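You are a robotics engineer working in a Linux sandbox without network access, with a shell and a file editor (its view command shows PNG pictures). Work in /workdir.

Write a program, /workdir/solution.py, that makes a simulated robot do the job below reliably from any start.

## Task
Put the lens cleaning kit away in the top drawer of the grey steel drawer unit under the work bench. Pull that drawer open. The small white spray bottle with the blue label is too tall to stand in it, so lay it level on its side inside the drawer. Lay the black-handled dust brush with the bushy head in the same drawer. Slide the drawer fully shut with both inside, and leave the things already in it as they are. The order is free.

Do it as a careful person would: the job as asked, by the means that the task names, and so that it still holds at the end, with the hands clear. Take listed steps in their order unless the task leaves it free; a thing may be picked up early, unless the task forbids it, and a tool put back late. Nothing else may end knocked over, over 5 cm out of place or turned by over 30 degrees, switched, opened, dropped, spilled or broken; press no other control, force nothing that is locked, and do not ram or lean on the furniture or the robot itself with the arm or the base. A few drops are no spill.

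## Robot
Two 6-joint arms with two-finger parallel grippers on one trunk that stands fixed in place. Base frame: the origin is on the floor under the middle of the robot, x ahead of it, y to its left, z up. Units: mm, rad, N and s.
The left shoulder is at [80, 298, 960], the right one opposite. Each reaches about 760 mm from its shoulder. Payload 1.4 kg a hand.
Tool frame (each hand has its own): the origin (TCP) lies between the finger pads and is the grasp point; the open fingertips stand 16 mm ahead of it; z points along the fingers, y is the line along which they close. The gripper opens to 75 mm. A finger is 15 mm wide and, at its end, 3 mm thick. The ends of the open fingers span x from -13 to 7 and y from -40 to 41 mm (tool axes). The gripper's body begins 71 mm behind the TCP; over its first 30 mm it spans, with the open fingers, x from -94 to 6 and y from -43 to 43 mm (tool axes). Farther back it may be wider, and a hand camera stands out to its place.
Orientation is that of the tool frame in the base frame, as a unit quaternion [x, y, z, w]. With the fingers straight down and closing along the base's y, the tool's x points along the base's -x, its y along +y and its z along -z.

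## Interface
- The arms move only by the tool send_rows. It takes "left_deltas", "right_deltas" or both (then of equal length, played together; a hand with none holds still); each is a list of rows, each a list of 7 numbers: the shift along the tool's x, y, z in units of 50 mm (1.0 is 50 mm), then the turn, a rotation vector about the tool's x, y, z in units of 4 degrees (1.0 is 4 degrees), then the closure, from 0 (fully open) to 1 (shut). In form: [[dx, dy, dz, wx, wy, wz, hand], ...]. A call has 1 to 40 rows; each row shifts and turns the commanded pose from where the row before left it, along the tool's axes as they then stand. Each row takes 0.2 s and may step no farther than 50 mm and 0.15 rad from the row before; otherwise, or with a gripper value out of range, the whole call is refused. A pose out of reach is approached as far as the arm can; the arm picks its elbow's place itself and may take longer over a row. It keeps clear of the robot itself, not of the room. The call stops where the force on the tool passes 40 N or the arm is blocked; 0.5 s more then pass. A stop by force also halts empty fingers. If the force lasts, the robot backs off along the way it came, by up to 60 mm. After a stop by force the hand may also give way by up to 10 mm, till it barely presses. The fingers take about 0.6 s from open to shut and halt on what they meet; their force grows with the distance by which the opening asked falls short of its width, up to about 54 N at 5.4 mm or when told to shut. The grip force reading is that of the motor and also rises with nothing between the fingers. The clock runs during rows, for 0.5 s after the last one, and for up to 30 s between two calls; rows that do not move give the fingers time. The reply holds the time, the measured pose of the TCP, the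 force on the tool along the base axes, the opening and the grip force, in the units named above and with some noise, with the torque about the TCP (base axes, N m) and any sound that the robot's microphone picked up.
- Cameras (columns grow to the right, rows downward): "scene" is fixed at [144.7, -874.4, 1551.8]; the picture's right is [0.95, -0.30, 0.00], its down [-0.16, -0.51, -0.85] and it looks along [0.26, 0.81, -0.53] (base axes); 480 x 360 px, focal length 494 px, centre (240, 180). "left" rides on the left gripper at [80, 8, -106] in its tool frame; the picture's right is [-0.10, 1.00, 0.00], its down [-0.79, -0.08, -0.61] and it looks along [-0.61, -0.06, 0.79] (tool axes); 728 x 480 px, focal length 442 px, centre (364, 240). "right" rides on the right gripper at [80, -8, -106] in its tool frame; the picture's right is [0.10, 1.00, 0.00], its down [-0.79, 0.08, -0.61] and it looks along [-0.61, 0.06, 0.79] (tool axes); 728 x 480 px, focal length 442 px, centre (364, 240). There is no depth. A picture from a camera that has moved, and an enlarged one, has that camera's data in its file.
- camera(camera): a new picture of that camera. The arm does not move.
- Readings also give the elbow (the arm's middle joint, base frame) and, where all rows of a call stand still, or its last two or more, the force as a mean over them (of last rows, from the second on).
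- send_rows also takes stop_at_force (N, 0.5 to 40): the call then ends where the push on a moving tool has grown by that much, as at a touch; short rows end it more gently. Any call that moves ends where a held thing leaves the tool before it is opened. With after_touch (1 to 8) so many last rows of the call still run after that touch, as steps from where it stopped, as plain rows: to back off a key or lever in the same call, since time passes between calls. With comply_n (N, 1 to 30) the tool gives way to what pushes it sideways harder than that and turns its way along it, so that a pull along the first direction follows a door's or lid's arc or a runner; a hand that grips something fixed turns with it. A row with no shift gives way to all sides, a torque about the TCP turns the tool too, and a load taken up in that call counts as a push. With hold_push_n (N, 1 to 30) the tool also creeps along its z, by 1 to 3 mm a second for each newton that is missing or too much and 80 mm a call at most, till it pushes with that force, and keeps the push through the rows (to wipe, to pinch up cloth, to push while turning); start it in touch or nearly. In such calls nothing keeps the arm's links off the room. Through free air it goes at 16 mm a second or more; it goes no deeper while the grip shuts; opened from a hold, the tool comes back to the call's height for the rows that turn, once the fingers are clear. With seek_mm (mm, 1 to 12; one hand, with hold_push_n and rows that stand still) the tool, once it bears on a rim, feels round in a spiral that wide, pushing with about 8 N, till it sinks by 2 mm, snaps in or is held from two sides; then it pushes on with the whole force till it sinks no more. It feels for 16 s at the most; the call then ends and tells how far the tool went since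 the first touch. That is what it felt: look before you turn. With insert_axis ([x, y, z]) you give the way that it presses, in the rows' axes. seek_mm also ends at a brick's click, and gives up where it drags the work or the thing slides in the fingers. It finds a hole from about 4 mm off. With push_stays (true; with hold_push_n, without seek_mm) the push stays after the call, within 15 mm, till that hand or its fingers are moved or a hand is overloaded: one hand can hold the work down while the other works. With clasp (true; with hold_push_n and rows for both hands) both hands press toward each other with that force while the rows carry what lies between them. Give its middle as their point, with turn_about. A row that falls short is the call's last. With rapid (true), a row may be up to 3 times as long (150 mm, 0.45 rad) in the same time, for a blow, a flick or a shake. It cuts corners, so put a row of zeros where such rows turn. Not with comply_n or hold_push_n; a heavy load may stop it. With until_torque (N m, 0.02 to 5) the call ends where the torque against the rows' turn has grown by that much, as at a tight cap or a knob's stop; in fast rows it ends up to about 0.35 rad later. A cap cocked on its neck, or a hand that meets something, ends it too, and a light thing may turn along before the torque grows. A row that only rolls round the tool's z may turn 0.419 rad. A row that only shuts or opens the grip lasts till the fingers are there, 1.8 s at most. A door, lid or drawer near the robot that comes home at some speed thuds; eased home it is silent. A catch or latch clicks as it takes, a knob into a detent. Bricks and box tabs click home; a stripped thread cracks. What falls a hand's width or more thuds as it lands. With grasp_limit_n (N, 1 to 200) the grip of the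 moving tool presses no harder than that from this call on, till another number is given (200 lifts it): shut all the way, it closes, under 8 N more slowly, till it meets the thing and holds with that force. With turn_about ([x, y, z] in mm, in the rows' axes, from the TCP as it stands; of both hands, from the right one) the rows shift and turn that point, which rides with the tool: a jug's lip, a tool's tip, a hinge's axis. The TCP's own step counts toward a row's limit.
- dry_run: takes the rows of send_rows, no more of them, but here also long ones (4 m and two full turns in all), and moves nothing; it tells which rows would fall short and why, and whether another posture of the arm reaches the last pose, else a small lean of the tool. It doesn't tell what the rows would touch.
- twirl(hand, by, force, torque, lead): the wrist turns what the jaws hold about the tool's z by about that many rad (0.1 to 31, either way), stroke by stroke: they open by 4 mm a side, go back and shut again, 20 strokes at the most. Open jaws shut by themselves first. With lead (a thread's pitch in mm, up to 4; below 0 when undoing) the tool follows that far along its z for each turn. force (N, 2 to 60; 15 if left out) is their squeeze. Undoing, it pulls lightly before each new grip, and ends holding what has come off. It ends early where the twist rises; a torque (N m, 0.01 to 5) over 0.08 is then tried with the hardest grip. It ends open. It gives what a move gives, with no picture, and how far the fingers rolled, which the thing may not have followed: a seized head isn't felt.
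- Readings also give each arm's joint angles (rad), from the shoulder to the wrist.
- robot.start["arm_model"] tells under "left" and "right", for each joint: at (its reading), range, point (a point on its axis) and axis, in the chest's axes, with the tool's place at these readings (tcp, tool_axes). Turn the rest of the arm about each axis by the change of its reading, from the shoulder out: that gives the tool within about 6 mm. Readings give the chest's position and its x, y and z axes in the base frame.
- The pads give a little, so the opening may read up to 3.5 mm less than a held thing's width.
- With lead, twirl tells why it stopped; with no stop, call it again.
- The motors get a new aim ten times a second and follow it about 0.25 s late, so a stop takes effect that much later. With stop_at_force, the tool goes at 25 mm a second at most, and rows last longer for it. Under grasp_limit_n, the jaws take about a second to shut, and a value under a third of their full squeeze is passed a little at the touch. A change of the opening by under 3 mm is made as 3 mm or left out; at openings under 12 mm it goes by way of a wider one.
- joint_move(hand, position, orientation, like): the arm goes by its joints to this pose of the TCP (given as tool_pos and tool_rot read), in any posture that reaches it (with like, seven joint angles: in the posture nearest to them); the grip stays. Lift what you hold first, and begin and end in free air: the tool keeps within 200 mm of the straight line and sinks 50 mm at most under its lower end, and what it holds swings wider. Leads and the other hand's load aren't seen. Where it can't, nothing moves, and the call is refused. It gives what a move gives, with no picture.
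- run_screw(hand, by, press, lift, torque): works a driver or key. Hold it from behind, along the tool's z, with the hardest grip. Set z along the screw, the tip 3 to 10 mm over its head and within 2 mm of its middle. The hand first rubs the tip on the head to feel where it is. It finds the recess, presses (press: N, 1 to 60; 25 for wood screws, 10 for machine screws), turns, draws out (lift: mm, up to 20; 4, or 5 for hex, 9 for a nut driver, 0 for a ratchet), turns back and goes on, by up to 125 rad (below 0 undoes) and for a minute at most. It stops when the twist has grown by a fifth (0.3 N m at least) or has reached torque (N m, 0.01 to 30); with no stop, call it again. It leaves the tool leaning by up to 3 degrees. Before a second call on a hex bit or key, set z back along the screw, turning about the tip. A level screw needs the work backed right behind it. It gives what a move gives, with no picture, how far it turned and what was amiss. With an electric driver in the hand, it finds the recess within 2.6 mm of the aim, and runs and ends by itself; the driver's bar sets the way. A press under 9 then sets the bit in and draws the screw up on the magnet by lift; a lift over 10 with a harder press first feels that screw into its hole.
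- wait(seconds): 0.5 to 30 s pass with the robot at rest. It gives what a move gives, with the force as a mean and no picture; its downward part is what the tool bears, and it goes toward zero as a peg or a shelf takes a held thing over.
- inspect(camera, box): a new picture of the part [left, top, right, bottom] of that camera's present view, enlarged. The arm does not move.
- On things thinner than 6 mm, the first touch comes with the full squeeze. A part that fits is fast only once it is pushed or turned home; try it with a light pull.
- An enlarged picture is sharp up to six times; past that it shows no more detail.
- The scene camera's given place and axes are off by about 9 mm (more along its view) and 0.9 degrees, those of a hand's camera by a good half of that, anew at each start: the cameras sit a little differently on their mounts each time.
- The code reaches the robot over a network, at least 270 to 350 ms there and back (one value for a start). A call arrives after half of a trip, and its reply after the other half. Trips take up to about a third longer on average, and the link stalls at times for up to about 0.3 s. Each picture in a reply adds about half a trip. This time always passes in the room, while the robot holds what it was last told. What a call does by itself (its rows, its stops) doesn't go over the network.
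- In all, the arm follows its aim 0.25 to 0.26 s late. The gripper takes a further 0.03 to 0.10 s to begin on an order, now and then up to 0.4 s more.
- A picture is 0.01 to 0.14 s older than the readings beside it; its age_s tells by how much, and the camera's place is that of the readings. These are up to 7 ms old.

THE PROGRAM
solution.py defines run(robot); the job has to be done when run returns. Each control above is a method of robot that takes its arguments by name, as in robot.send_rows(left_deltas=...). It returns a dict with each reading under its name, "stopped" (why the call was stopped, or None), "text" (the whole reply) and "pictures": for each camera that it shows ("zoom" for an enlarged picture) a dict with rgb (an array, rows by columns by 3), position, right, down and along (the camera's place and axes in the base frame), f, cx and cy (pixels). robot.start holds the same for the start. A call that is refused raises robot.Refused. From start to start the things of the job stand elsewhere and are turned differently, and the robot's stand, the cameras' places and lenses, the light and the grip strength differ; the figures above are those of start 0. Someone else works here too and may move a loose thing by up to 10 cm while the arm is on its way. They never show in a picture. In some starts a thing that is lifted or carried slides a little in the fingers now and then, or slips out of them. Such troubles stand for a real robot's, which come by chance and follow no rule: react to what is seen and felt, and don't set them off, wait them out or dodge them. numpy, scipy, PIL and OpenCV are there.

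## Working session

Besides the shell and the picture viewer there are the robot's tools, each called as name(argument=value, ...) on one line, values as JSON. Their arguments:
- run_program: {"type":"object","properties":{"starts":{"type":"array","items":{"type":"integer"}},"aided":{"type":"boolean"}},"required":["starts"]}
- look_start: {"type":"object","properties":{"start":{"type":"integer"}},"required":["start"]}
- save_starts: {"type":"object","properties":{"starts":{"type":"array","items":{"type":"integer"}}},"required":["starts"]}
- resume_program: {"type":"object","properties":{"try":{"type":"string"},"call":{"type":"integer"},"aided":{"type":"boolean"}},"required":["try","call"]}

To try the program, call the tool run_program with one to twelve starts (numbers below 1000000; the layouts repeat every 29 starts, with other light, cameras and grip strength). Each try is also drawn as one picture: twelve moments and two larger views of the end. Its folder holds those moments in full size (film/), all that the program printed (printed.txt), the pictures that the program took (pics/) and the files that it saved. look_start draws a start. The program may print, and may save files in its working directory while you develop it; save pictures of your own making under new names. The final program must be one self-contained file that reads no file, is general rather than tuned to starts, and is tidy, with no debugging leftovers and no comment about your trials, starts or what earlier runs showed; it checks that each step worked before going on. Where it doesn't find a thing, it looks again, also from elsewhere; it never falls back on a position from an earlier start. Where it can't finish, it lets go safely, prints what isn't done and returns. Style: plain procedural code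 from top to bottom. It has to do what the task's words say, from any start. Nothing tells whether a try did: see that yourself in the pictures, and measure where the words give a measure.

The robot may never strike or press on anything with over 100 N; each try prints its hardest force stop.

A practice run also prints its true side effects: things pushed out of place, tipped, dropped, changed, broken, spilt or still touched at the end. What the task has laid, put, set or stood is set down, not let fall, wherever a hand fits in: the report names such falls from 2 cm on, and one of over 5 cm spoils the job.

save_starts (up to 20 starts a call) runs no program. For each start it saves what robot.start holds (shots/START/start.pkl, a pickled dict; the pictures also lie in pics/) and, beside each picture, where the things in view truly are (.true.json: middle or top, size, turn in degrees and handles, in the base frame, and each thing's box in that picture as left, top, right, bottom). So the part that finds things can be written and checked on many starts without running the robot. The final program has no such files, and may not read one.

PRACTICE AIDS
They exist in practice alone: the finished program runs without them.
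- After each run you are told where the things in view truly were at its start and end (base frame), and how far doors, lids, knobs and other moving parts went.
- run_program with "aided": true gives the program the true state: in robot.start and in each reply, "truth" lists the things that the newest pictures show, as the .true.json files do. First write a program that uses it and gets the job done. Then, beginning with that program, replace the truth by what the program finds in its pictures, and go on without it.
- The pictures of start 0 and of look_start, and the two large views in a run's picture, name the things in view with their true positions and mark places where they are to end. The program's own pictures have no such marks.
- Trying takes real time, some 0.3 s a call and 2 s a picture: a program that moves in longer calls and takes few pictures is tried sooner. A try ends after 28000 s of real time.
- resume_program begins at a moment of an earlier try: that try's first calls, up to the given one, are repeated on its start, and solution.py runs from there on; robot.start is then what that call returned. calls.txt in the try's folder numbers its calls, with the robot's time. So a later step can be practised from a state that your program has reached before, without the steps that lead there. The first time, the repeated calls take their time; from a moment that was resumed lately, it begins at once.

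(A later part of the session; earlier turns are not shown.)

```bash
cd /workdir && sed -n 1,620p solution.py
```

```text
"""Put the lens cleaning kit away in the top drawer of the unit under the bench.

Lengths are in mm, angles in rad, poses are 4 x 4 matrices. Everything is planned in the
bench frame: its origin is on the floor under the shut top drawer's handle, x points into
the bench, y to the left and z up. The dict `w` holds what is known of the world.
"""
import cv2
import numpy as np
from numpy.linalg import inv, norm
from scipy.ndimage import gaussian_filter1d, map_coordinates, maximum_filter1d, median_filter
from scipy.optimize import least_squares
from scipy.spatial.transform import Rotation

DEG = np.pi / 180
HANDS = ("left", "right")
OTHER = {"left": "right", "right": "left"}

# The furniture.
BENCH_TOP, BENCH_UNDER, BENCH_EDGE, BENCH_END = 740, 700, -25, -360
FRONT, HALF_WIDTH = 32, 232.6
GAP_HEIGHTS = (638.3, 531.5, 424.4, 290.4)
LABEL_HEIGHTS = (594.7, 487.2, 379.3, 244.8)
LABEL_SPAN = (129, 190.7)
HANDLE_HEIGHT = 595
DRAWER_FLOOR, DRAWER_RIM, DRAWER_SIDE, DRAWER_INSIDE = 543, 637, 212, 54

# The robot: the joints' ranges, and spheres (x, y, z, radius) that cover its links.
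JOINT_LOW = np.array([-2.58, -1.53, 0.45, -1.53, -1.53, -2.05])
JOINT_HIGH = np.array([2.58, 2.05, 3.0, 1.53, 1.53, 2.05])
FLANGE = np.array([[0, 0, 1, 166.3], [0, 1, 0, 0], [-1, 0, 0, -44], [0, 0, 0, 1]])
UPPER_ARM = [(0, 0, 132, 36), (0, 0, 198, 36), (0, 0, 264, 46)]
FOREARM = [(x, 0, 57, 44) for x in (60, 106, 152, 198, 245)]
WRIST = [(74, 0, 0, 33), (74, 0, 50, 36)]
PALM = ([(x, y, -82, 21) for x in (-14, -46, -78) for y in (-28, 28)]
        + [(-44, 0, -110, 32), (-44, 0, -138, 32), (-85, 0, -105, 16)]
        + [(15, 0, -122, 10), (52, 0, -122, 10), (92, 0, -122, 22)])
FINGER = [(-4, 10, -34, 10), (-30, 9, -34, 9), (-8, 14, -58, 15), (-38, 14, -58, 15),
          (-64, 12, -60, 11), (-86, 10, -65, 10)]
FINGERTIP = [(5, 1.5, 14, 2), (-11, 1.5, 14, 2), (3, 3, -10, 4), (-20, 3, -10, 4)]

# An arm's error is that of its six joints' zeros, of its shoulder's place, and of its camera's turn and place.
ARM_SPREAD = np.r_[np.array([0.6, 0.6, 0.6, 3, 1.5, 2.5]) * DEG, 15, 10, 8, [0.25 * DEG] * 3, 1.5, 2, 3]
AS_READ = {"base": np.eye(4), "error": {hand: np.zeros(15) for hand in HANDS}}

# The things: x runs along each toward its head, from the point where it is gripped.
BOTTLE, BRUSH = "spray bottle", "dust brush"
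BOTTLE_FOOT = 64
SPHERES = {BOTTLE: [(-52, 0, 0, 21), (-26, 0, 0, 21), (0, 0, 0, 21), (22, 0, 0, 20), (50, 0, 0, 14), (71, 0, 0, 10)],
           BRUSH: [(x, 0, 0, 8) for x in (-82, -60, -38, -16, 6)] + [(28, 0, 0, 12), (66, 0, 0, 18)]}
LYING_HEIGHT = {BOTTLE: 20, BRUSH: 10}
OPEN_GAP = {BOTTLE: 75, BRUSH: 54}
DIAMETER = {BOTTLE: 40, BRUSH: 13}
SQUEEZE, LIGHT_SQUEEZE = 30, 9
# A grip is firm if it is within that many mm of the thing's middle, and the hand leans no farther than that.
FIRM_REACH, FIRM_LEAN = 25, 25 * DEG

# How far the drawer stands out when open and at most when shut, and how far it stays behind the hand.
WIDE_OPEN, SHUT, SLACK = 320, 4, 5
# The straight ways to and from things.
BACK_OFF, ABOVE_THING, LIFT, ABOVE_BERTH = 45, 75, 35, 110


class Trouble(Exception):
    """A step could not be done."""


class Lost(Exception):
    """A thing is nowhere to be seen."""


# ---------------------------------------------------------------- geometry

def frame(x=0, y=0, z=0, yaw=0, pitch=0, roll=0):
    """Poses from a shift and turns about z, y and x. The arguments broadcast."""
    x, y, z, yaw, pitch, roll = np.broadcast_arrays(x, y, z, yaw, pitch, roll)
    a, b, c, d, e, f = np.cos(yaw), np.sin(yaw), np.cos(pitch), np.sin(pitch), np.cos(roll), np.sin(roll)
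    o = np.zeros(x.shape)
    cells = [a * c, a * d * f - b * e, a * d * e + b * f, x, b * c, b * d * f + a * e, b * d * e - a * f, y,
             -d, c * f, c * e, z, o, o, o, o + 1]
    return np.stack(cells, -1).reshape(x.shape + (4, 4))


def nudge(vector):
    """The pose for a rotation vector followed by a shift."""
    pose = np.eye(4)
    pose[:3, :3] = cv2.Rodrigues(np.array(vector[:3], float))[0]
    pose[:3, 3] = vector[3:]
    return pose


def as_vector(pose):
    return np.r_[cv2.Rodrigues(pose[:3, :3])[0].ravel(), pose[:3, 3]]


def apply(pose, points):
    return np.asarray(points) @ np.swapaxes(pose[..., :3, :3], -1, -2) + pose[..., None, :3, 3]


def grid(*ranges):
    """Every combination of the values, as one flat array for each range."""
    return [axis.ravel() for axis in np.meshgrid(*ranges, indexing="ij")]


def aimed(x, y, z, heading, tilt, roll=0):
    """Tool poses: at tilt 0 the fingers point down, at 90 degrees level along the heading."""
    return frame(x, y, z, heading, np.pi / 2 - tilt, roll) @ frame(pitch=np.pi / 2)


def line(start, end, step=25, turn=0.08):
    """Poses on the straight way from start to end, without the start."""
    change = as_vector(inv(start) @ end)
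    count = int(max(norm(change[3:]) / step, norm(change[:3]) / turn)) + 1
    return np.array([start @ nudge(change * k / count) for k in range(1, count + 1)])


# ---------------------------------------------------------------- the arms

def shoulder(w, hand):
    return w["base"] @ frame(*w["error"][hand][6:9]) @ frame(60, 300 if hand == "left" else -300, 960)


def links(w, hand, q):
    """The true poses of upper arm, forearm, wrist and tool when the joints read q."""
    q = q + w["error"][hand][:6]
    upper = shoulder(w, hand) @ frame(yaw=q[..., 0]) @ frame(20, pitch=q[..., 1])
    fore = upper @ frame(0, 0, 264, pitch=q[..., 2] - np.pi / 2)
    wrist = fore @ frame(245, 0, 60, pitch=q[..., 3])
    return upper, fore, wrist, wrist @ frame(74, yaw=q[..., 4], roll=q[..., 5]) @ FLANGE


def joints_for(w, hand, pose):
    """The elbow-up joint readings for tool poses. Out of reach, they leave the joints' range."""
    local = inv(shoulder(w, hand)) @ pose @ inv(FLANGE)
    swing = np.arctan2(local[..., 1, 3], local[..., 0, 3])
    local = frame(yaw=-swing) @ local
    yaw = np.arcsin(np.clip(local[..., 1, 0], -1, 1))
    pitch = np.arctan2(-local[..., 2, 0], local[..., 0, 0])
    roll = np.arctan2(-local[..., 1, 2], local[..., 1, 1])
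    out = local[..., 0, 3] - 74 * np.cos(pitch) - 20
    up = local[..., 2, 3] + 74 * np.sin(pitch)
    upper, fore = 264, np.hypot(245, 60)
    bend = np.arccos(np.clip((out ** 2 + up ** 2 - upper ** 2 - fore ** 2) / (2 * upper * fore), -1, 1))
    lean = np.pi / 2 - np.arctan2(up, out) - np.arctan2(fore * np.sin(bend), upper + fore * np.cos(bend))
    elbow = bend + np.arctan2(60, 245)
    return np.stack([swing, lean, elbow, pitch - lean - elbow + np.pi / 2, yaw, roll], -1) - w["error"][hand][:6]


def tool_as_read(w, hand):
    return nudge(np.r_[Rotation.from_quat(w["now"][hand + "_tool_rot"]).as_rotvec(), w["now"][hand + "_tool_pos"]])


def joints_now(w, hand):
    return joints_for(AS_READ, hand, tool_as_read(w, hand))


def tool_pose(w, hand):
    return links(w, hand, joints_now(w, hand))[3]


def arm_spheres(w, hand, q, gap, load=()):
    """Centres and radii of the spheres over an arm, its fingers at that gap and its load."""
    fingers = [(x, side * (gap / 2 + y), z, r) for x, y, z, r in FINGER + FINGERTIP for side in (-1, 1)]
    parts = [np.array(part, float) for part in (UPPER_ARM, FOREARM, WRIST, PALM + fingers + list(load))]
    centres = [apply(pose, part[:, :3]) for pose, part in zip(links(w, hand, q), parts)]
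    return np.concatenate(centres, -2), np.concatenate(parts)[:, 3]


# ---------------------------------------------------------------- keeping clear

def block(x, y, z, pose=np.eye(4), radius=0):
    """An obstacle: a box given by three spans in an upright frame, grown by a radius."""
    spans = np.array([x, y, z], float)
    centre = apply(pose, spans.mean(1)[None])[0]
    return np.r_[centre, np.ptp(spans, axis=1) / 2, pose[0, 0], pose[1, 0], radius]


def furniture():
    """The bench and what stands on and under it. Its back part is kept out of."""
    return [block((BENCH_EDGE, 750), (BENCH_END, 1700), (BENCH_UNDER, BENCH_TOP)),
            block((12, 750), (-340, 1700), (650, BENCH_UNDER)),
            block((5, 60), (-340, -280), (0, BENCH_UNDER)),
            block((FRONT, 500), (-HALF_WIDTH, HALF_WIDTH), (0, 650)),
            block((-6, FRONT), (-76, 76), (235, 495)),
            block((250, 750), (BENCH_END, 140), (BENCH_TOP, 776)),
            block((390, 750), (BENCH_END, 140), (BENCH_TOP, 815)),
            block((225, 420), (565, 800), (BENCH_TOP, 850)),
            block((480, 750), (BENCH_END, 1700), (BENCH_TOP, 1300)),
            block((0, 345), (-14, 14), (775, 1215), frame(563, 335, yaw=208 * DEG)),
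            block((295, 325), (0, 48), (785, 900), frame(563, 335, yaw=208 * DEG)),
            block((-2000, 750), (-1200, -900), (0, 2000))]


def drawer_blocks(opening):
    """The walls and the floor of the drawer, as far as it stands out."""
    if opening < 20:
        return []
    length, height = (FRONT - opening, FRONT), (DRAWER_FLOOR - 12, DRAWER_RIM)
    return [block((FRONT - opening, DRAWER_INSIDE - opening), (-HALF_WIDTH, HALF_WIDTH), height),
            block(length, (DRAWER_SIDE, HALF_WIDTH), height),
            block(length, (-HALF_WIDTH, -DRAWER_SIDE), height),
            block(length, (-HALF_WIDTH, HALF_WIDTH), (DRAWER_FLOOR - 12, DRAWER_FLOOR))]


def solids(w):
    """What may hide something from a camera."""
    return furniture()[:2] + drawer_blocks(w["opening"])


def handle_block(opening):
    return block((-6 - opening, FRONT - opening), (-76, 76), (HANDLE_HEIGHT - 6, HANDLE_HEIGHT + 6))


def trunk_blocks(base):
    return [block((-100, 158), (-428, 428), (796, 860), base, 5),
            block((0, 0), (0, 0), (0, 760), base, 88),
            block((-120, -60), (-40, 40), (860, 1600), base)]


def distance(points, blocks):
    """How far each point is from the nearest of the blocks; below zero inside one."""
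    x, y, z = np.ascontiguousarray(np.moveaxis(points, -1, 0), np.float32)
    nearest = np.full(x.shape, 999, np.float32)
    for cx, cy, cz, hx, hy, hz, cos, sin, radius in np.array(blocks).tolist():
        dx, dy = x - cx, y - cy
        a, b, c = abs(dx * cos + dy * sin) - hx, abs(dy * cos - dx * sin) - hy, abs(z - cz) - hz
        outside = np.sqrt(np.maximum(a, 0) ** 2 + np.maximum(b, 0) ** 2 + np.maximum(c, 0) ** 2)
        np.minimum(nearest, outside + np.minimum(np.maximum(np.maximum(a, b), c), 0) - radius, out=nearest)
    return nearest


def hidden(eye, points, blocks):
    """Which points lie behind one of the blocks, seen from the eye."""
    behind = False
    for cx, cy, cz, hx, hy, hz, cos, sin, radius in blocks:
        turn = np.array([[cos, -sin, 0], [sin, cos, 0], [0, 0, 1]])
        start, way = (eye - (cx, cy, cz)) @ turn, (points - eye) @ turn + 1e-9
        half = np.sign(way) * (np.array([hx, hy, hz]) + radius - 2)
        enters, leaves = ((-half - start) / way).max(-1), ((half - start) / way).min(-1)
        behind = behind | (np.maximum(enters, 0) < np.minimum(leaves, 1))
    return behind


def leeway(w, hand, q, blocks, gap=75, load=(), tips=0):
    """How much room, in mm, postures have to the blocks, the robot itself and the joints' ends.

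    The fingertips and the load are credited with `tips` mm more than they have.
    """
    room = 200 * np.minimum(q - JOINT_LOW, JOINT_HIGH - q).min(-1)
    usable = room > -40
    centres, radii = arm_spheres(w, hand, q[usable], gap, load)
    credit = tips * (np.arange(len(radii)) >= len(radii) - len(load) - 2 * len(FINGERTIP))
    trunk = trunk_blocks(w["base"] @ frame(*w["error"][hand][6:9]))
    to_blocks = (distance(centres, blocks + trunk) - radii + credit).min(-1)
    first = len(UPPER_ARM + FOREARM)
    pivot, elbow = shoulder(w, hand)[:3, 3], centres[:, len(UPPER_ARM) - 1]
    axis = (elbow - pivot)[:, None]
    offset = centres[:, first:] - pivot
    along = np.clip((offset * axis).sum(-1) / (axis * axis).sum(-1), -0.25, 1)
    to_itself = (norm(offset - along[..., None] * axis, axis=-1) - radii[first:] - 45).min(-1)
    ahead = offset[:, 0, :2] * (frame(yaw=q[usable][:, 0])[:, :2, 0] @ w["base"][:2, :2].T)
    room[usable] = np.min([room[usable], to_blocks, to_itself, ahead.sum(-1) - 80], 0)
    return room


# ---------------------------------------------------------------- pictures and edges

DARK_LINE, BRIGHT_SIDE, GREY_SIDE, WOOD_SIDE = range(4)
FINGER_INNER = [(-9.5, 37.5, 10.1), (-27.8, 37.5, -16.1), (-37.5, 37.5, -31.5)]
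FINGER_OUTER = [(7.4, 40.1, 10), (7.4, 42.7, -7), (7.4, 48.7, -25.3), (7.4, 56.2, -42.3)]


def read_picture(name, picture):
    """A view: the picture, its camera as read, and its log brightness, warmth and green tint."""
    camera = np.eye(4)
    axes = np.stack([picture["right"], picture["down"], picture["along"]], 1)
    camera[:3, :3], camera[:3, 3] = Rotation.from_matrix(axes).as_matrix(), picture["position"]
    colour = np.log(cv2.GaussianBlur(picture["rgb"].astype(np.float32), (0, 0), 0.8) + 8)
    light, warmth = colour.mean(2), cv2.GaussianBlur(colour[..., 0] - colour[..., 2], (0, 0), 0.7)
    tint = cv2.GaussianBlur(1.5 * (colour[..., 1] - light), (0, 0), 0.7)
    return {"name": name, "read": camera, "f": picture["f"], "centre": np.array([picture["cx"], picture["cy"]]) - 0.5,
            "colour": colour, "light": light, "warmth": warmth, "tones": np.dstack([light, warmth, tint]),
            "free": np.ones(light.shape, np.uint8)}


def project(view, camera, points):
    local = (points - camera[..., None, :3, 3]) @ camera[..., :3, :3]
    return view["centre"] + view["f"] * local[..., :2] / np.maximum(local[..., 2:], 1e-3)


def sample(image, pixels):
    """The image's values at the nearest pixels, and zero outside it."""
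    x, y = np.moveaxis(np.rint(np.clip(pixels, -1, 9999)).astype(int), -1, 0)
    inside = (x >= 0) & (y >= 0) & (x < image.shape[1]) & (y < image.shape[0])
    values = image[y * inside, x * inside]
    values[~inside] = 0
    return values


def edge(start, end, count, inward, kind):
    """Rows of point, direction, inward direction and kind along a straight edge."""
    direction = np.subtract(end, start) / norm(np.subtract(end, start))
    return [np.r_[point, direction, inward, kind] for point in np.linspace(start, end, count)]


def label_edges(x, z):
    right, left = LABEL_SPAN
    rows = edge((x, right, z - 6), (x, right, z + 6), 3, (0, 1, 0), BRIGHT_SIDE)
    rows += edge((x, left, z - 6), (x, left, z + 6), 3, (0, -1, 0), BRIGHT_SIDE)
    for side in (-1, 1):
        rows += edge((x, right + 7, z + 12 * side), (x, left - 7, z + 12 * side), 4, (0, 0, -side), BRIGHT_SIDE)
    return rows


def furniture_edges():
    """The bench's edge, and the outline, gaps and labels of the shut drawers."""
    rows = edge((BENCH_EDGE, -340, BENCH_UNDER), (BENCH_EDGE, 500, BENCH_UNDER), 36, (0, 0, 1), WOOD_SIDE)
    for side in (-1, 1):
        rows += edge((FRONT, side * HALF_WIDTH, 100), (FRONT, side * HALF_WIDTH, 620), 14, (0, -side, 0), GREY_SIDE)
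        for z in GAP_HEIGHTS:
            rows += edge((FRONT, side * 105, z), (FRONT, side * 225, z), 7, (0, 0, 1), DARK_LINE)
< truncated lines 321-327 >
... of the open fingers, in the tool's frame."""
    rows = []
    for side in (-1, 1):
        for outline, inward in ((FINGER_INNER, side), (FINGER_OUTER, -side)):
            points = np.multiply(outline, (1, side, 1))
            for start, end in zip(points, points[1:]):
                rows += edge(start, end, 7, (0, inward, 0), GREY_SIDE)[:-1]
    return np.array(rows)


def in_sight(view, camera, points, blocks):
    """Which points are in the picture, and hidden by neither the robot nor the blocks."""
    return (sample(view["free"], project(view, camera, points)) > 0) & ~hidden(camera[..., None, :3, 3], points, blocks)


def edge_profiles(view, camera, edges, reach):
    """For each edge point: its pixel, its normal, and how like that edge the picture is along the normal."""
    points = edges[:, :3]
    pixels = project(view, camera, points)
    along = project(view, camera, points + edges[:, 3:6]) - pixels
    along /= norm(along, axis=1, keepdims=True) + 1e-9
    normal = along[:, ::-1] * (-1, 1)
    normal *= np.sign(((project(view, camera, points + edges[:, 6:9]) - pixels) * normal).sum(1, keepdims=True))
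    steps = np.arange(-reach - 3, reach + 3.1, 0.5)
    patch = (pixels[:, None, None] + steps[:, None, None] * normal[:, None, None]
             + np.arange(-2, 3)[:, None] * along[:, None, None])
    light, warmth = (map_coordinates(view[key], [patch[..., 1], patch[..., 0]], order=1, mode="nearest").mean(2)
                     for key in ("light", "warmth"))
    brighter, warmer = light[:, 8:-4] - light[:, 4:-8], warmth[:, 8:-4] - warmth[:, 4:-8]
    darker = np.minimum(light[:, :-12], light[:, 12:]) - light[:, 6:-6]
    likeness = np.stack([4 * darker, 2 * brighter, 1.5 * abs(brighter) - 4 * warmer, brighter + 2 * warmer])
    return pixels, normal, likeness[edges[:, 9].astype(int), np.arange(len(edges))]


def edge_peaks(pixels, normal, likeness):
    """Where on its normal each edge is likest, and whether it shows there at all."""
    rows, best = np.arange(len(likeness)), np.clip(likeness.argmax(1), 1, likeness.shape[1] - 2)
    before, peak, after = (likeness[rows, best + k] for k in (-1, 0, 1))
    between = np.clip((before - after) / (2 * np.minimum(before - 2 * peak + after, -1e-6)), -1, 1)
    offset = (best + between - likeness.shape[1] // 2) / 2
    return pixels + offset[:, None] * normal, peak > 0.2


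def search_edges(view, camera_at, edges, profiles, spread, rng, start=0):
    """The correction, within about that spread of zero, that lays the edges best on their profiles."""
    pixels, normal, likeness = profiles
    centre = start + np.zeros(len(spread))
    slopes = np.array([((project(view, camera_at(centre + step), edges[:, :3]) - pixels) * normal).sum(1)
                       for step in np.diag(spread) / 20]) * 20
    likeness = np.pad(np.clip(likeness, 0, 0.8), ((0, 0), (1, 1))).astype(np.float32)
    reach = (likeness.shape[1] - 1) / 4
    origin = centre / spread
    tries = origin + rng.normal(size=(6000, len(spread))) * min(1.0, reach / 1.5 / norm(slopes, axis=0).mean())
    for blur in np.geomspace(reach / 5, max(reach / 30, 0.6), 6):
        width = int(blur * 2) * 2 + 1
        smooth = cv2.GaussianBlur(cv2.dilate(likeness, np.ones((1, width), np.uint8)), (0, 0), blur, sigmaY=0.01)
        index = np.clip(np.rint(2 * ((tries - origin) @ slopes + reach)), 0, likeness.shape[1] - 1).astype(int)
        score = smooth[np.arange(len(edges)), index].sum(1) - 0.3 * (tries ** 2).sum(1)
        best = tries[np.argsort(-score)[:80]]
        scatter = rng.multivariate_normal(0 * origin, np.cov(best.T), 3000)
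        tries = np.concatenate([best, best[rng.integers(80, size=3000)] + 0.5 * scatter])
    return best[0] * spread


def robust(misses):
    return np.sign(misses) * np.sqrt(np.log1p(misses ** 2))


def fit_mount(views, mount, rng):
    """The true place of a hand camera on its gripper, from the open fingers in its views."""
    edges, spread = finger_edges(), np.array([0.006] * 3 + [3.5] * 3)
    change = np.zeros(6)
    for reach in (45, 12, 3):
        each = [edge_profiles(view, mount @ nudge(change), edges, reach) for view in views]
        profiles = each[0][0], each[0][1], np.mean([np.minimum(one[2], 1.5) for one in each], 0)
        if reach > 3:
            change = search_edges(views[0], lambda c: mount @ nudge(c), edges, profiles, spread, rng, change)
    seen, shows = edge_peaks(*profiles)

    def misses(c):
        return ((project(views[0], mount @ nudge(c), edges[:, :3]) - seen) * profiles[1]).sum(1)[shows]

    change = least_squares(lambda c: np.r_[robust(misses(c)), c / spread], change, x_scale=spread).x
    return mount @ nudge(change) if (abs(misses(change)) < 2).sum() > 0.6 * len(edges) else mount


# ---------------------------------------------------------------- finding the furniture

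SCENE_SPREAD = np.array([0.6 * DEG] * 3 + [5, 5, 9])
VIEW_SPREAD = np.array([0.2 * DEG] * 3 + [1.5] * 3)
FINGER_CORNERS = [(8, 0, 16), (-11, 0, 14), (8, 3, 16), (-11, 3, 14), (-38, 0, -31), (-94, 0, -68), (8, 0, -71),
                  (8, 19, -42), (8, 30, -71), (-94, 22, -71)]
BALL = frame(0, 0, 0, *grid(np.arange(0, 360, 30) * DEG, np.arange(-75, 76, 30) * DEG))[:, :3, 0]


def camera_of(w, view, more=np.zeros(6)):
    """The true pose of a view's camera, as far as it is known, with its carrier nudged by `more`."""
    name = view["name"]
    carrier = links(w, name, view["joints"])[3] if name in HANDS else w["base"] @ view["read"]
    return carrier @ nudge(more) @ w["mount"][name] @ nudge(w["error"][name][-6:])


def mask_out(view, camera, points, border=0):
    """Mark the outline of a solid with these points as hiding what is behind it."""
    points = points[(points - camera[:3, 3]) @ camera[:3, 2] > 15]
    if len(points) > 2:
        outline = cv2.convexHull(project(view, camera, points).astype(np.int32))
        cv2.fillConvexPoly(view["free"], outline, 0)
        cv2.polylines(view["free"], [outline], True, 0, 2 * border + 1)


def box_points(*spans):
    return np.stack(grid(*(np.linspace(*span, 9) for span in spans)), 1)


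def mask_gripper(view, mount, gap):
    finger = np.array(FINGER_CORNERS) + (0, gap / 2, 0)
    for part in (finger, finger * (1, -1, 1), box_points((-94, 10), (-60, 60), (-100, -66))):
        mask_out(view, mount, part, 6)


def make_view(w, name, picture):
    """A view of the picture, in which the robot's own parts are masked."""
    view = read_picture(name, picture)
    if name in HANDS:
        view["joints"] = joints_for(AS_READ, name, view["read"] @ inv(w["drawn_mount"][name]))
        mask_gripper(view, w["mount"][name], w["now"][name + "_grip_width"])
    camera = camera_of(w, view)
    for hand in set(HANDS) - {name}:
        for centre, radius in zip(*arm_spheres(w, hand, joints_now(w, hand), w["now"][hand + "_grip_width"])):
            mask_out(view, camera, centre + BALL * (radius + 14))
    mask_out(view, camera, apply(w["base"], box_points((-100, 165), (-435, 435), (790, 885))))
    mask_out(view, camera, apply(w["base"], box_points((-80, 80), (-80, 80), (0, 800))))
    return view


def bench_edge_guesses(w, views):
    """Headings and distances of the likeliest lines with bench wood behind them and none before."""
    headings, distances = np.arange(0, 360, 2) * DEG, np.arange(0, 800, 10)
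    heading, away = grid(headings, distances)
    lines = w["base"] @ frame(yaw=heading) @ frame(away)
    y, offset = grid(np.arange(-900, 901, 60), (15, 40, 90))
    score = np.zeros(len(lines))
    for view in views:
        camera, rgb = camera_of(w, view), np.exp(cv2.GaussianBlur(view["colour"], (0, 0), 2))
        yellow = (rgb[..., 0] + rgb[..., 1]) / 2 - rgb[..., 2]
        low, high = np.percentile(yellow, (10, 92))
        wood = np.clip((yellow - low) / (high - low), 0.3, 1) * view["free"]
        on, off = (sample(wood, project(view, camera, apply(lines, np.c_[sign * offset, y, 0 * y + z])))
                   for sign, z in ((1, BENCH_TOP), (-1, BENCH_TOP - 20)))
        score += ((on - off) * (on * off > 0)).sum(1) * (1 if view["name"] == "scene" else 0.6)
    guesses = []
    for _ in range(3):
        best = score.argmax()
        guesses.append(lines[best])
        score[(np.cos(heading - heading[best]) > np.cos(25 * DEG)) & (abs(away - away[best]) < 150)] = -np.inf
    return guesses


def unit_guesses(w, views, edge_line):
    """The likeliest places along that line for the unit's grey front, as poses of the bench frame."""
    along = np.arange(-1000, 1001, 20)
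    places = edge_line @ frame(-BENCH_EDGE, along)
    y, z = grid(np.r_[-200:201:50, 270, 310, 350, -380], np.arange(150, 601, 50))
    points, sign = np.c_[0 * y + FRONT, y, z], np.where(abs(y) < HALF_WIDTH, 1, -1)
    score = np.zeros(len(places))
    for view in views:
        cameras = inv(places) @ camera_of(w, view)
        warmth = cv2.GaussianBlur(view["warmth"], (0, 0), 3)
        grey = np.clip((np.percentile(warmth, 12) + 0.13 - warmth) / 0.08, -1, 1) * (view["free"] > 0)
        visible = in_sight(view, cameras, points, furniture()[:1])
        score += (sample(grey, project(view, cameras, points)) * sign * visible).sum(1)
    guesses = []
    for _ in range(3):
        best = score.argmax()
        guesses.append(places[best])
        score[abs(along - along[best]) < 130] = -np.inf
    return guesses


def match_edges(w, view, edges, spread):
    """One search for the edges in a view: how many points of the drawers show, the camera, and the matches."""
    change = np.zeros(6)
    for reach in (90, 30, 9, 3) if spread[0] > DEG else (30, 9, 3):
        camera = camera_of(w, view, change)
        visible = edges[in_sight(view, camera, edges[:, :3], solids(w))]
        if len(visible) < 12:
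            return 0, None, None
        profiles = edge_profiles(view, camera, visible, reach)
        if reach > 3:
            change = search_edges(view, lambda c: camera_of(w, view, c), visible, profiles, spread, w["rng"], change)
    seen, shows = edge_peaks(*profiles)
    shows &= norm(seen - profiles[0], axis=1) < 1.8
    found = shows[visible[:, 9] != WOOD_SIDE]
    return found.sum() * (found.sum() > 0.5 * len(found)), camera, (visible[shows, :3], seen[shows], profiles[1][shows])


def lock_on(w, view, edges, turn, shift, tries):
    """Measure a view's camera pose by the edges, if it is within about that turn and shift of the expected one.

    Tells how many points of the drawers show. The view gets the pose, and weights for deviations from it.
    """
    spread = np.repeat((turn, shift), 3)
    count, camera, matches = max((match_edges(w, view, edges, spread) for _ in range(tries)), key=lambda one: one[0])
    if count < 28:
        return 0
    points, seen, normal = matches

    def misses(change):
        miss = ((project(view, camera @ nudge(change), points) - seen) * normal).sum(1)
        return np.r_[1.5 * robust(miss), change / spread / 3]

    fit = least_squares(misses, np.zeros(6), x_scale=spread)
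    view["camera"] = camera @ nudge(fit.x)
    view["weights"] = np.linalg.cholesky(inv(inv(fit.jac.T @ fit.jac) + np.diag(VIEW_SPREAD ** 2))).T
    return count


def misfit(w, view):
    return view["weights"] @ as_vector(inv(view["camera"]) @ camera_of(w, view))


def adjust(w):
    """Fit the robot's stand and the errors of arms and cameras to the measured views. Tells how unlikely the fit is.

    In their starting postures, the tools are within some millimetres of where they read.
    """
    base = w["base"]
    spread = np.r_[10, 10, DEG, SCENE_SPREAD, ARM_SPREAD, ARM_SPREAD]

    def misses(values):
        stand, scene, left, right = np.split(values * spread, (3, 9, 24))
        w["base"] = frame(stand[0], stand[1], yaw=stand[2]) @ base
        w["error"] = {"scene": scene, "left": left, "right": right}
        parts = [values[:3] / 10, values[3:]]
        for hand, q in w["home"].items():
            off = (inv(w["base"]) @ links(w, hand, q)[3] - links(AS_READ, hand, q)[3])[:3, 3]
            parts.append((off + (0, 0, 3)) / (4, 7, 3))
        for view in w["views"]:
            miss = misfit(w, view)
            parts.append(miss / (1 + (miss @ miss / 40) ** 2) ** 0.125)
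        return np.concatenate(parts)

    values = np.concatenate([(0, 0, 0)] + [w["error"][name] for name in ("scene",) + HANDS]) / spread
    return np.sum(misses(least_squares(misses, values, max_nfev=12, ftol=1e-3).x) ** 2)


def find_furniture(w, views):
    """Set the bench frame from these views. Tells whether the drawer unit was seen for certain."""
    edges, best = furniture_edges(), (25, None)
    for edge_line in bench_edge_guesses(w, views):
        for place in unit_guesses(w, views, edge_line):
            trial = dict(w, base=inv(place) @ w["base"], views=[])
            counts = []
            for view in map(dict, views):
                count = lock_on(trial, view, edges, 2.5 * DEG, 35, 2)
                if count:
                    trial["views"].append(view)
                    counts.append(count)
            if sum(counts) > best[0]:
                best = max(best, (sum(counts) - adjust(trial), trial), key=lambda one: one[0])
        if best[0] > 70:
            break
    w.update(best[1] or {})
    return best[1] is not None


def new_world(robot):
    """What is known before the robot has looked around."""
    w = {"robot": robot, "now": robot.start, "base": np.eye(4), "rng": np.random.default_rng(0),
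         "error": dict(AS_READ["error"], scene=np.zeros(6)), "mount": {"scene": np.eye(4)}, "drawn_mount": {},
         "lens": {}, "home": {}, "gap": {}, "parked": {}, "views": [], "opening": 0, "things": {}, "held": {},
         "disturbed": set()}
    for hand in HANDS:
        view = read_picture(hand, robot.start["pictures"][hand])
        w["home"][hand], w["gap"][hand] = joints_now(w, hand), 75
        w["drawn_mount"][hand] = inv(tool_as_read(w, hand)) @ view["read"]
        w["mount"][hand] = fit_mount([view], w["drawn_mount"][hand], w["rng"])
        mask_gripper(view, w["mount"][hand], 75)
        w["lens"][hand] = dict(view, free=cv2.erode(view["free"], np.ones((31, 31), np.uint8), borderValue=0))
    return w


# ---------------------------------------------------------------- finding the things

# Tones tell how light, how warm and how green something is against the grey of the drawer's floor.
# Each paint has a range of them, from shade to full light. The label covers only half of the bottle.
WHITE, LABEL, BLACK, GOLD, BROWN = range(5)
PAINTS = np.array([[(0.45, -0.04, -0.01), (2.5, 0.12, 0.02)], [(-1.1, -0.65, -0.01), (2.5, 0.12, 0.13)],
                   [(-1.2, -0.02, -0.03), (0.3, 0.1, 0.01)], [(-0.5, 0.52, 0.11), (1.2, 0.85, 0.18)],
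                   [(-1.7, 0.27, -0.08), (0, 0.44, -0.025)]], np.float32)
WOOD = np.array((0.6, 0.35, 0.025), np.float32)
TONE_SPREAD = np.array((0.22, 0.11, 0.035), np.float32)
CLEAR_STEP = np.array((0.3, 0.15, 0.08), np.float32)
```

```bash
cd /workdir && cat src/d_motion.py
```

```text
# ---------------------------------------------------------------- moving

def ball_blocks(centres, radii):
    return [np.r_[centre, 0, 0, 0, 1, 0, radius] for centre, radius in zip(centres, radii)]


def thing_blocks(w, name):
    """A thing where it was seen; while that is unknown, all the space that it may take up."""
    if name not in w["things"]:
        return [block((BENCH_EDGE, 340), (BENCH_END, 380), (BENCH_TOP, 885 if name == BOTTLE else 790))]
    spheres = np.array(SPHERES[name])
    return ball_blocks(apply(w["things"][name], spheres[:, :3]), spheres[:, 3])


def room_blocks(w, without=None):
    """The furniture, the drawer and the loose things, but for the one named."""
    things = [one for name in SPHERES if name != without for one in thing_blocks(w, name)]
    return furniture() + drawer_blocks(w["opening"]) + [handle_block(w["opening"])] + things


def arm_blocks(w, hand):
    centres, radii = arm_spheres(w, hand, joints_now(w, hand), 75)
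    count = len(UPPER_ARM + FOREARM + WRIST)
    gripper = apply(tool_pose(w, hand), [(-45, 0, -90), (-10, 0, -25), (70, 0, -122)])
    return ball_blocks(centres[:count], radii[:count]) + ball_blocks(gripper, (75, 55, 45))


def room_at(w, hand, poses, blocks, gap=75, load=(), tips=0):
    return leeway(w, hand, joints_for(w, hand, poses), blocks, gap, load, tips)


def play(w, hand, poses, gaps=None, **options):
    """Run the tool through the poses. Tells why it was stopped, if it was.

    The rows count from where the tool is, not from where it was sent, which makes up for the joints' give.
    """
    start, path = tool_as_read(w, hand), links(AS_READ, hand, joints_for(w, hand, np.array(poses)))[3]
    path = np.concatenate([[start], line(start, path[0], 45, 0.14), path[1:]])
    steps = inv(path[:-1]) @ path[1:]
    turns = Rotation.from_matrix(steps[:, :3, :3]).as_rotvec()
    closure = 1 - np.resize(w["gap"][hand] if gaps is None else gaps, len(steps)) / 75
    rows = np.c_[steps[:, :3, 3] / 50, turns / (4 * DEG), closure]
    for first in range(0, len(rows), 40):
        try:
            w["now"] = w["robot"].send_rows(**{hand + "_deltas": rows[first:first + 40].tolist()}, **options)
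        except w["robot"].Refused as refusal:
            raise Trouble(f"a move of the {hand} arm was refused ({refusal})") from refusal
        if w["now"]["stopped"]:
            break
    return w["now"]["stopped"]


def move(w, hand, poses):
    stopped = play(w, hand, poses)
    if stopped:
        raise Trouble(f"the {hand} arm was stopped ({stopped.split(';')[0]})")


def set_gap(w, hand, gap, **options):
    """Open or shut the fingers. Tells how far apart they end."""
    w["gap"][hand] = gap
    play(w, hand, [tool_pose(w, hand)] * 3, **options)
    return w["now"][hand + "_grip_width"]


def ease(w, hand):
    """Send the tool to where it is, so that it presses on nothing."""
    position, orientation, joints = (list(w["now"][hand + key]) for key in ("_tool_pos", "_tool_rot", "_joint angles"))
    try:
        w["now"] = w["robot"].joint_move(hand=hand, position=position, orientation=orientation, like=joints)
    except w["robot"].Refused as refusal:
        print(f"The {hand} arm can't be eased: {refusal}")


def slide(w, hand, goal, leg=15, within=8):
    """Go straight to the goal in short legs, then make up for the joints' give till the tool is that near to it."""
    lag = np.zeros(3)
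    legs = list(line(tool_pose(w, hand), goal, leg, 0.12))
    for count, pose in enumerate(legs + [goal] * 3, 1):
        move(w, hand, line(tool_pose(w, hand), pose, 10))
        miss = pose[:3, 3] - tool_pose(w, hand)[:3, 3]
        lag += miss
        if norm(lag) > 55:
            log(w, "BLOCKED", hand, lag)
            ease(w, hand)
            raise Trouble(f"the {hand} hand is held back")
        if count >= len(legs) and norm(miss) < within:
            return


def draw_back(w, hand, goal):
    """Go straight to the goal, away from things, as far as the arm can."""
    start = tool_pose(w, hand)
    for pose in line(start, goal, 25, 1):
        play(w, hand, line(tool_pose(w, hand), pose, 10))
    if norm(tool_pose(w, hand)[:3, 3] - goal[:3, 3]) > 10:
        play(w, hand, line(tool_pose(w, hand), goal, 10))


def creep(w, hand, step, most, give, push=np.inf):
    """Go on in these small steps till the tool meets something firm. Tells whether it did within `most` mm.

    It has met something when it falls behind by `give` mm, or its push grows by `push` N.
    """
    start, length, least = tool_pose(w, hand)[:3, 3], norm(step), np.array((0, np.inf))
    for count in range(1, int((most + 2 * give) / length) + 4):
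        if play(w, hand, line(tool_pose(w, hand), frame(*step) @ tool_pose(w, hand), 1.6)):
            return True
        gone = (tool_pose(w, hand)[:3, 3] - start) @ step / length
        strain = count * length - gone, -w["base"][:3, :3] @ w["now"][hand + "_wrist_force"] @ step / length
        least = np.minimum(least, strain)
        log(w, "  creep", hand, gone, count * length - gone)
        if (strain - least > (give, push)).any():
            return True
        if gone > most:
            break
    return False


def bend_way(w, hand, start, goal, blocks, load):
    """Joint angles on a way between two postures that keeps clear of the blocks, or None.

    The way is a straight line plus three sine waves for each joint. A load is kept low, and
    over the bench or the drawer.
    """
    gap = max(w["gap"][hand], w["now"][hand + "_grip_width"])
    ends = leeway(w, hand, np.array([start, goal]), blocks, gap, load)
    underneath = [block((20, 300), (-300, 500), (0, 810)), block((110 - w["opening"], 300), (-150, 150), (0, 810))]

    def ways(waves, count):
        share = np.linspace(0, 1, count)[:, None]
        return start + share * (goal - start) + np.sin(np.pi * share * (1, 2, 3)) @ waves

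    def shortfall(q):
        tool = links(w, hand, q)[3][..., :3, 3]
        wanted = np.minimum(ends[0] + 0.3 * norm(tool - tool[..., :1, :], axis=-1),
                            ends[1] + 0.3 * norm(tool - tool[..., -1:, :], axis=-1))
        return np.maximum(np.minimum(wanted, 38) - leeway(w, hand, q, blocks, gap, load), 0), tool

    best, spread = np.zeros((3, 6)), np.outer((0.5, 0.25, 0.12), np.ones(6))
    for attempt in range(22):
        if shortfall(ways(best, 90))[0].max() < (5 if attempt < 10 else 15) and (attempt > 3 or not len(load)):
            return ways(best, 300)
        if attempt == 14:
            spread = np.outer((0.9, 0.5, 0.25), np.ones(6))
        waves = best + spread * w["rng"].normal(size=(200, 3, 6)) * (np.arange(200) > 0)[:, None, None]
        q = ways(waves, 24 if attempt < 8 else 45)
        short, tool = shortfall(q)
        toll = 4 + 0.1 * np.maximum(distance(tool[:, 1:], underneath), 0) if len(load) else 3
        cost = short.max(1) + 2 * short.mean(1) + (toll * norm(np.diff(q, axis=1), axis=-1)).sum(1)
        elite = waves[np.argsort(cost)[:16]]
        best, spread = elite[0], 0.3 * spread + 0.7 * np.sqrt(((elite - elite[0]) ** 2).mean(0)) + 0.01
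    return None


def find_way(w, hand, goal, blocks, load):
    """Joint angles on a clear way to the goal's posture, if need be by way of a roomy posture."""
    start = joints_now(w, hand)
    stops = [start, goal]
    for _ in range(5):
        legs = [bend_way(w, hand, a, b, blocks, load) for a, b in zip(stops, stops[1:])]
        if all(leg is not None for leg in legs):
            return np.concatenate(legs)
        log(w, "  detour", hand)
        vias = (start + goal) / 2 + 0.7 * w["rng"].normal(size=(3000, 6))
        vias = vias[np.argsort(-np.minimum(leeway(w, hand, vias, blocks, 75, load), 50), kind="stable")[:300]]
        q = np.concatenate([np.linspace(end, vias, 16, axis=1) for end in (start, goal)], 1)
        stops = [start, vias[np.minimum(leeway(w, hand, q, blocks, 75, load), 35).sum(1).argmax()], goal]
    raise Trouble(f"the {hand} arm has no clear way")


def travel(w, hand, goal, without=None, load=()):
    """Bring the tool to the goal through free air, starting and ending gently."""
    ease(w, hand)
    q = find_way(w, hand, joints_for(w, hand, goal), room_blocks(w, without) + arm_blocks(w, OTHER[hand]), load)
    poses = links(w, hand, q)[3]
    shifts = norm(np.diff(poses[:, :3, 3], axis=0), axis=1)
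    turns = Rotation.from_matrix((inv(poses[:-1]) @ poses[1:])[:, :3, :3]).magnitude()
    rows = np.r_[0, np.cumsum(np.max([shifts / 36, turns / 0.11, abs(np.diff(q, axis=0)).max(1) / 0.14], 0) + 1e-6)]
    count = int(rows[-1] * (1.5 if len(load) else 1)) + 4
    pace = np.cumsum(np.minimum(np.minimum(np.arange(count) + 1, np.arange(count, 0, -1)), 3))
    q = np.stack([np.interp(rows[-1] * pace / pace[-1], rows, joint) for joint in q.T], 1)
    move(w, hand, links(w, hand, q)[3])


def park(w, hand):
    """Put an arm where it is out of the other's way and clear of everything."""
    if w["parked"].get(hand) is not None and norm(tool_pose(w, hand)[:3, 3] - w["parked"][hand]) < 40:
        return
    swing, lean, elbow, pitch = grid(np.arange(-2.2, 2.3, 0.2), (-0.7, -0.3, 0.1), (1.3, 1.8), (0.6, 1.2))
    q = np.stack([swing, lean, elbow, pitch, 0 * swing, 0 * swing], 1)
    centres, radii = arm_spheres(w, hand, q, 75)
    work = [block((-330, 280), (-260, 260), (500, 1000))] + ball_blocks([shoulder(w, OTHER[hand])[:3, 3]], [200])
    room = leeway(w, hand, q, room_blocks(w) + arm_blocks(w, OTHER[hand]))
    score = (4 * np.minimum(room, 50) + np.minimum((distance(centres[:, 3:], work) - radii[3:]).min(1), 300)
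             - 15 * norm(q - joints_now(w, hand), axis=1))
    travel(w, hand, links(w, hand, q[score.argmax()])[3])
    w["parked"][hand] = tool_pose(w, hand)[:3, 3]
```

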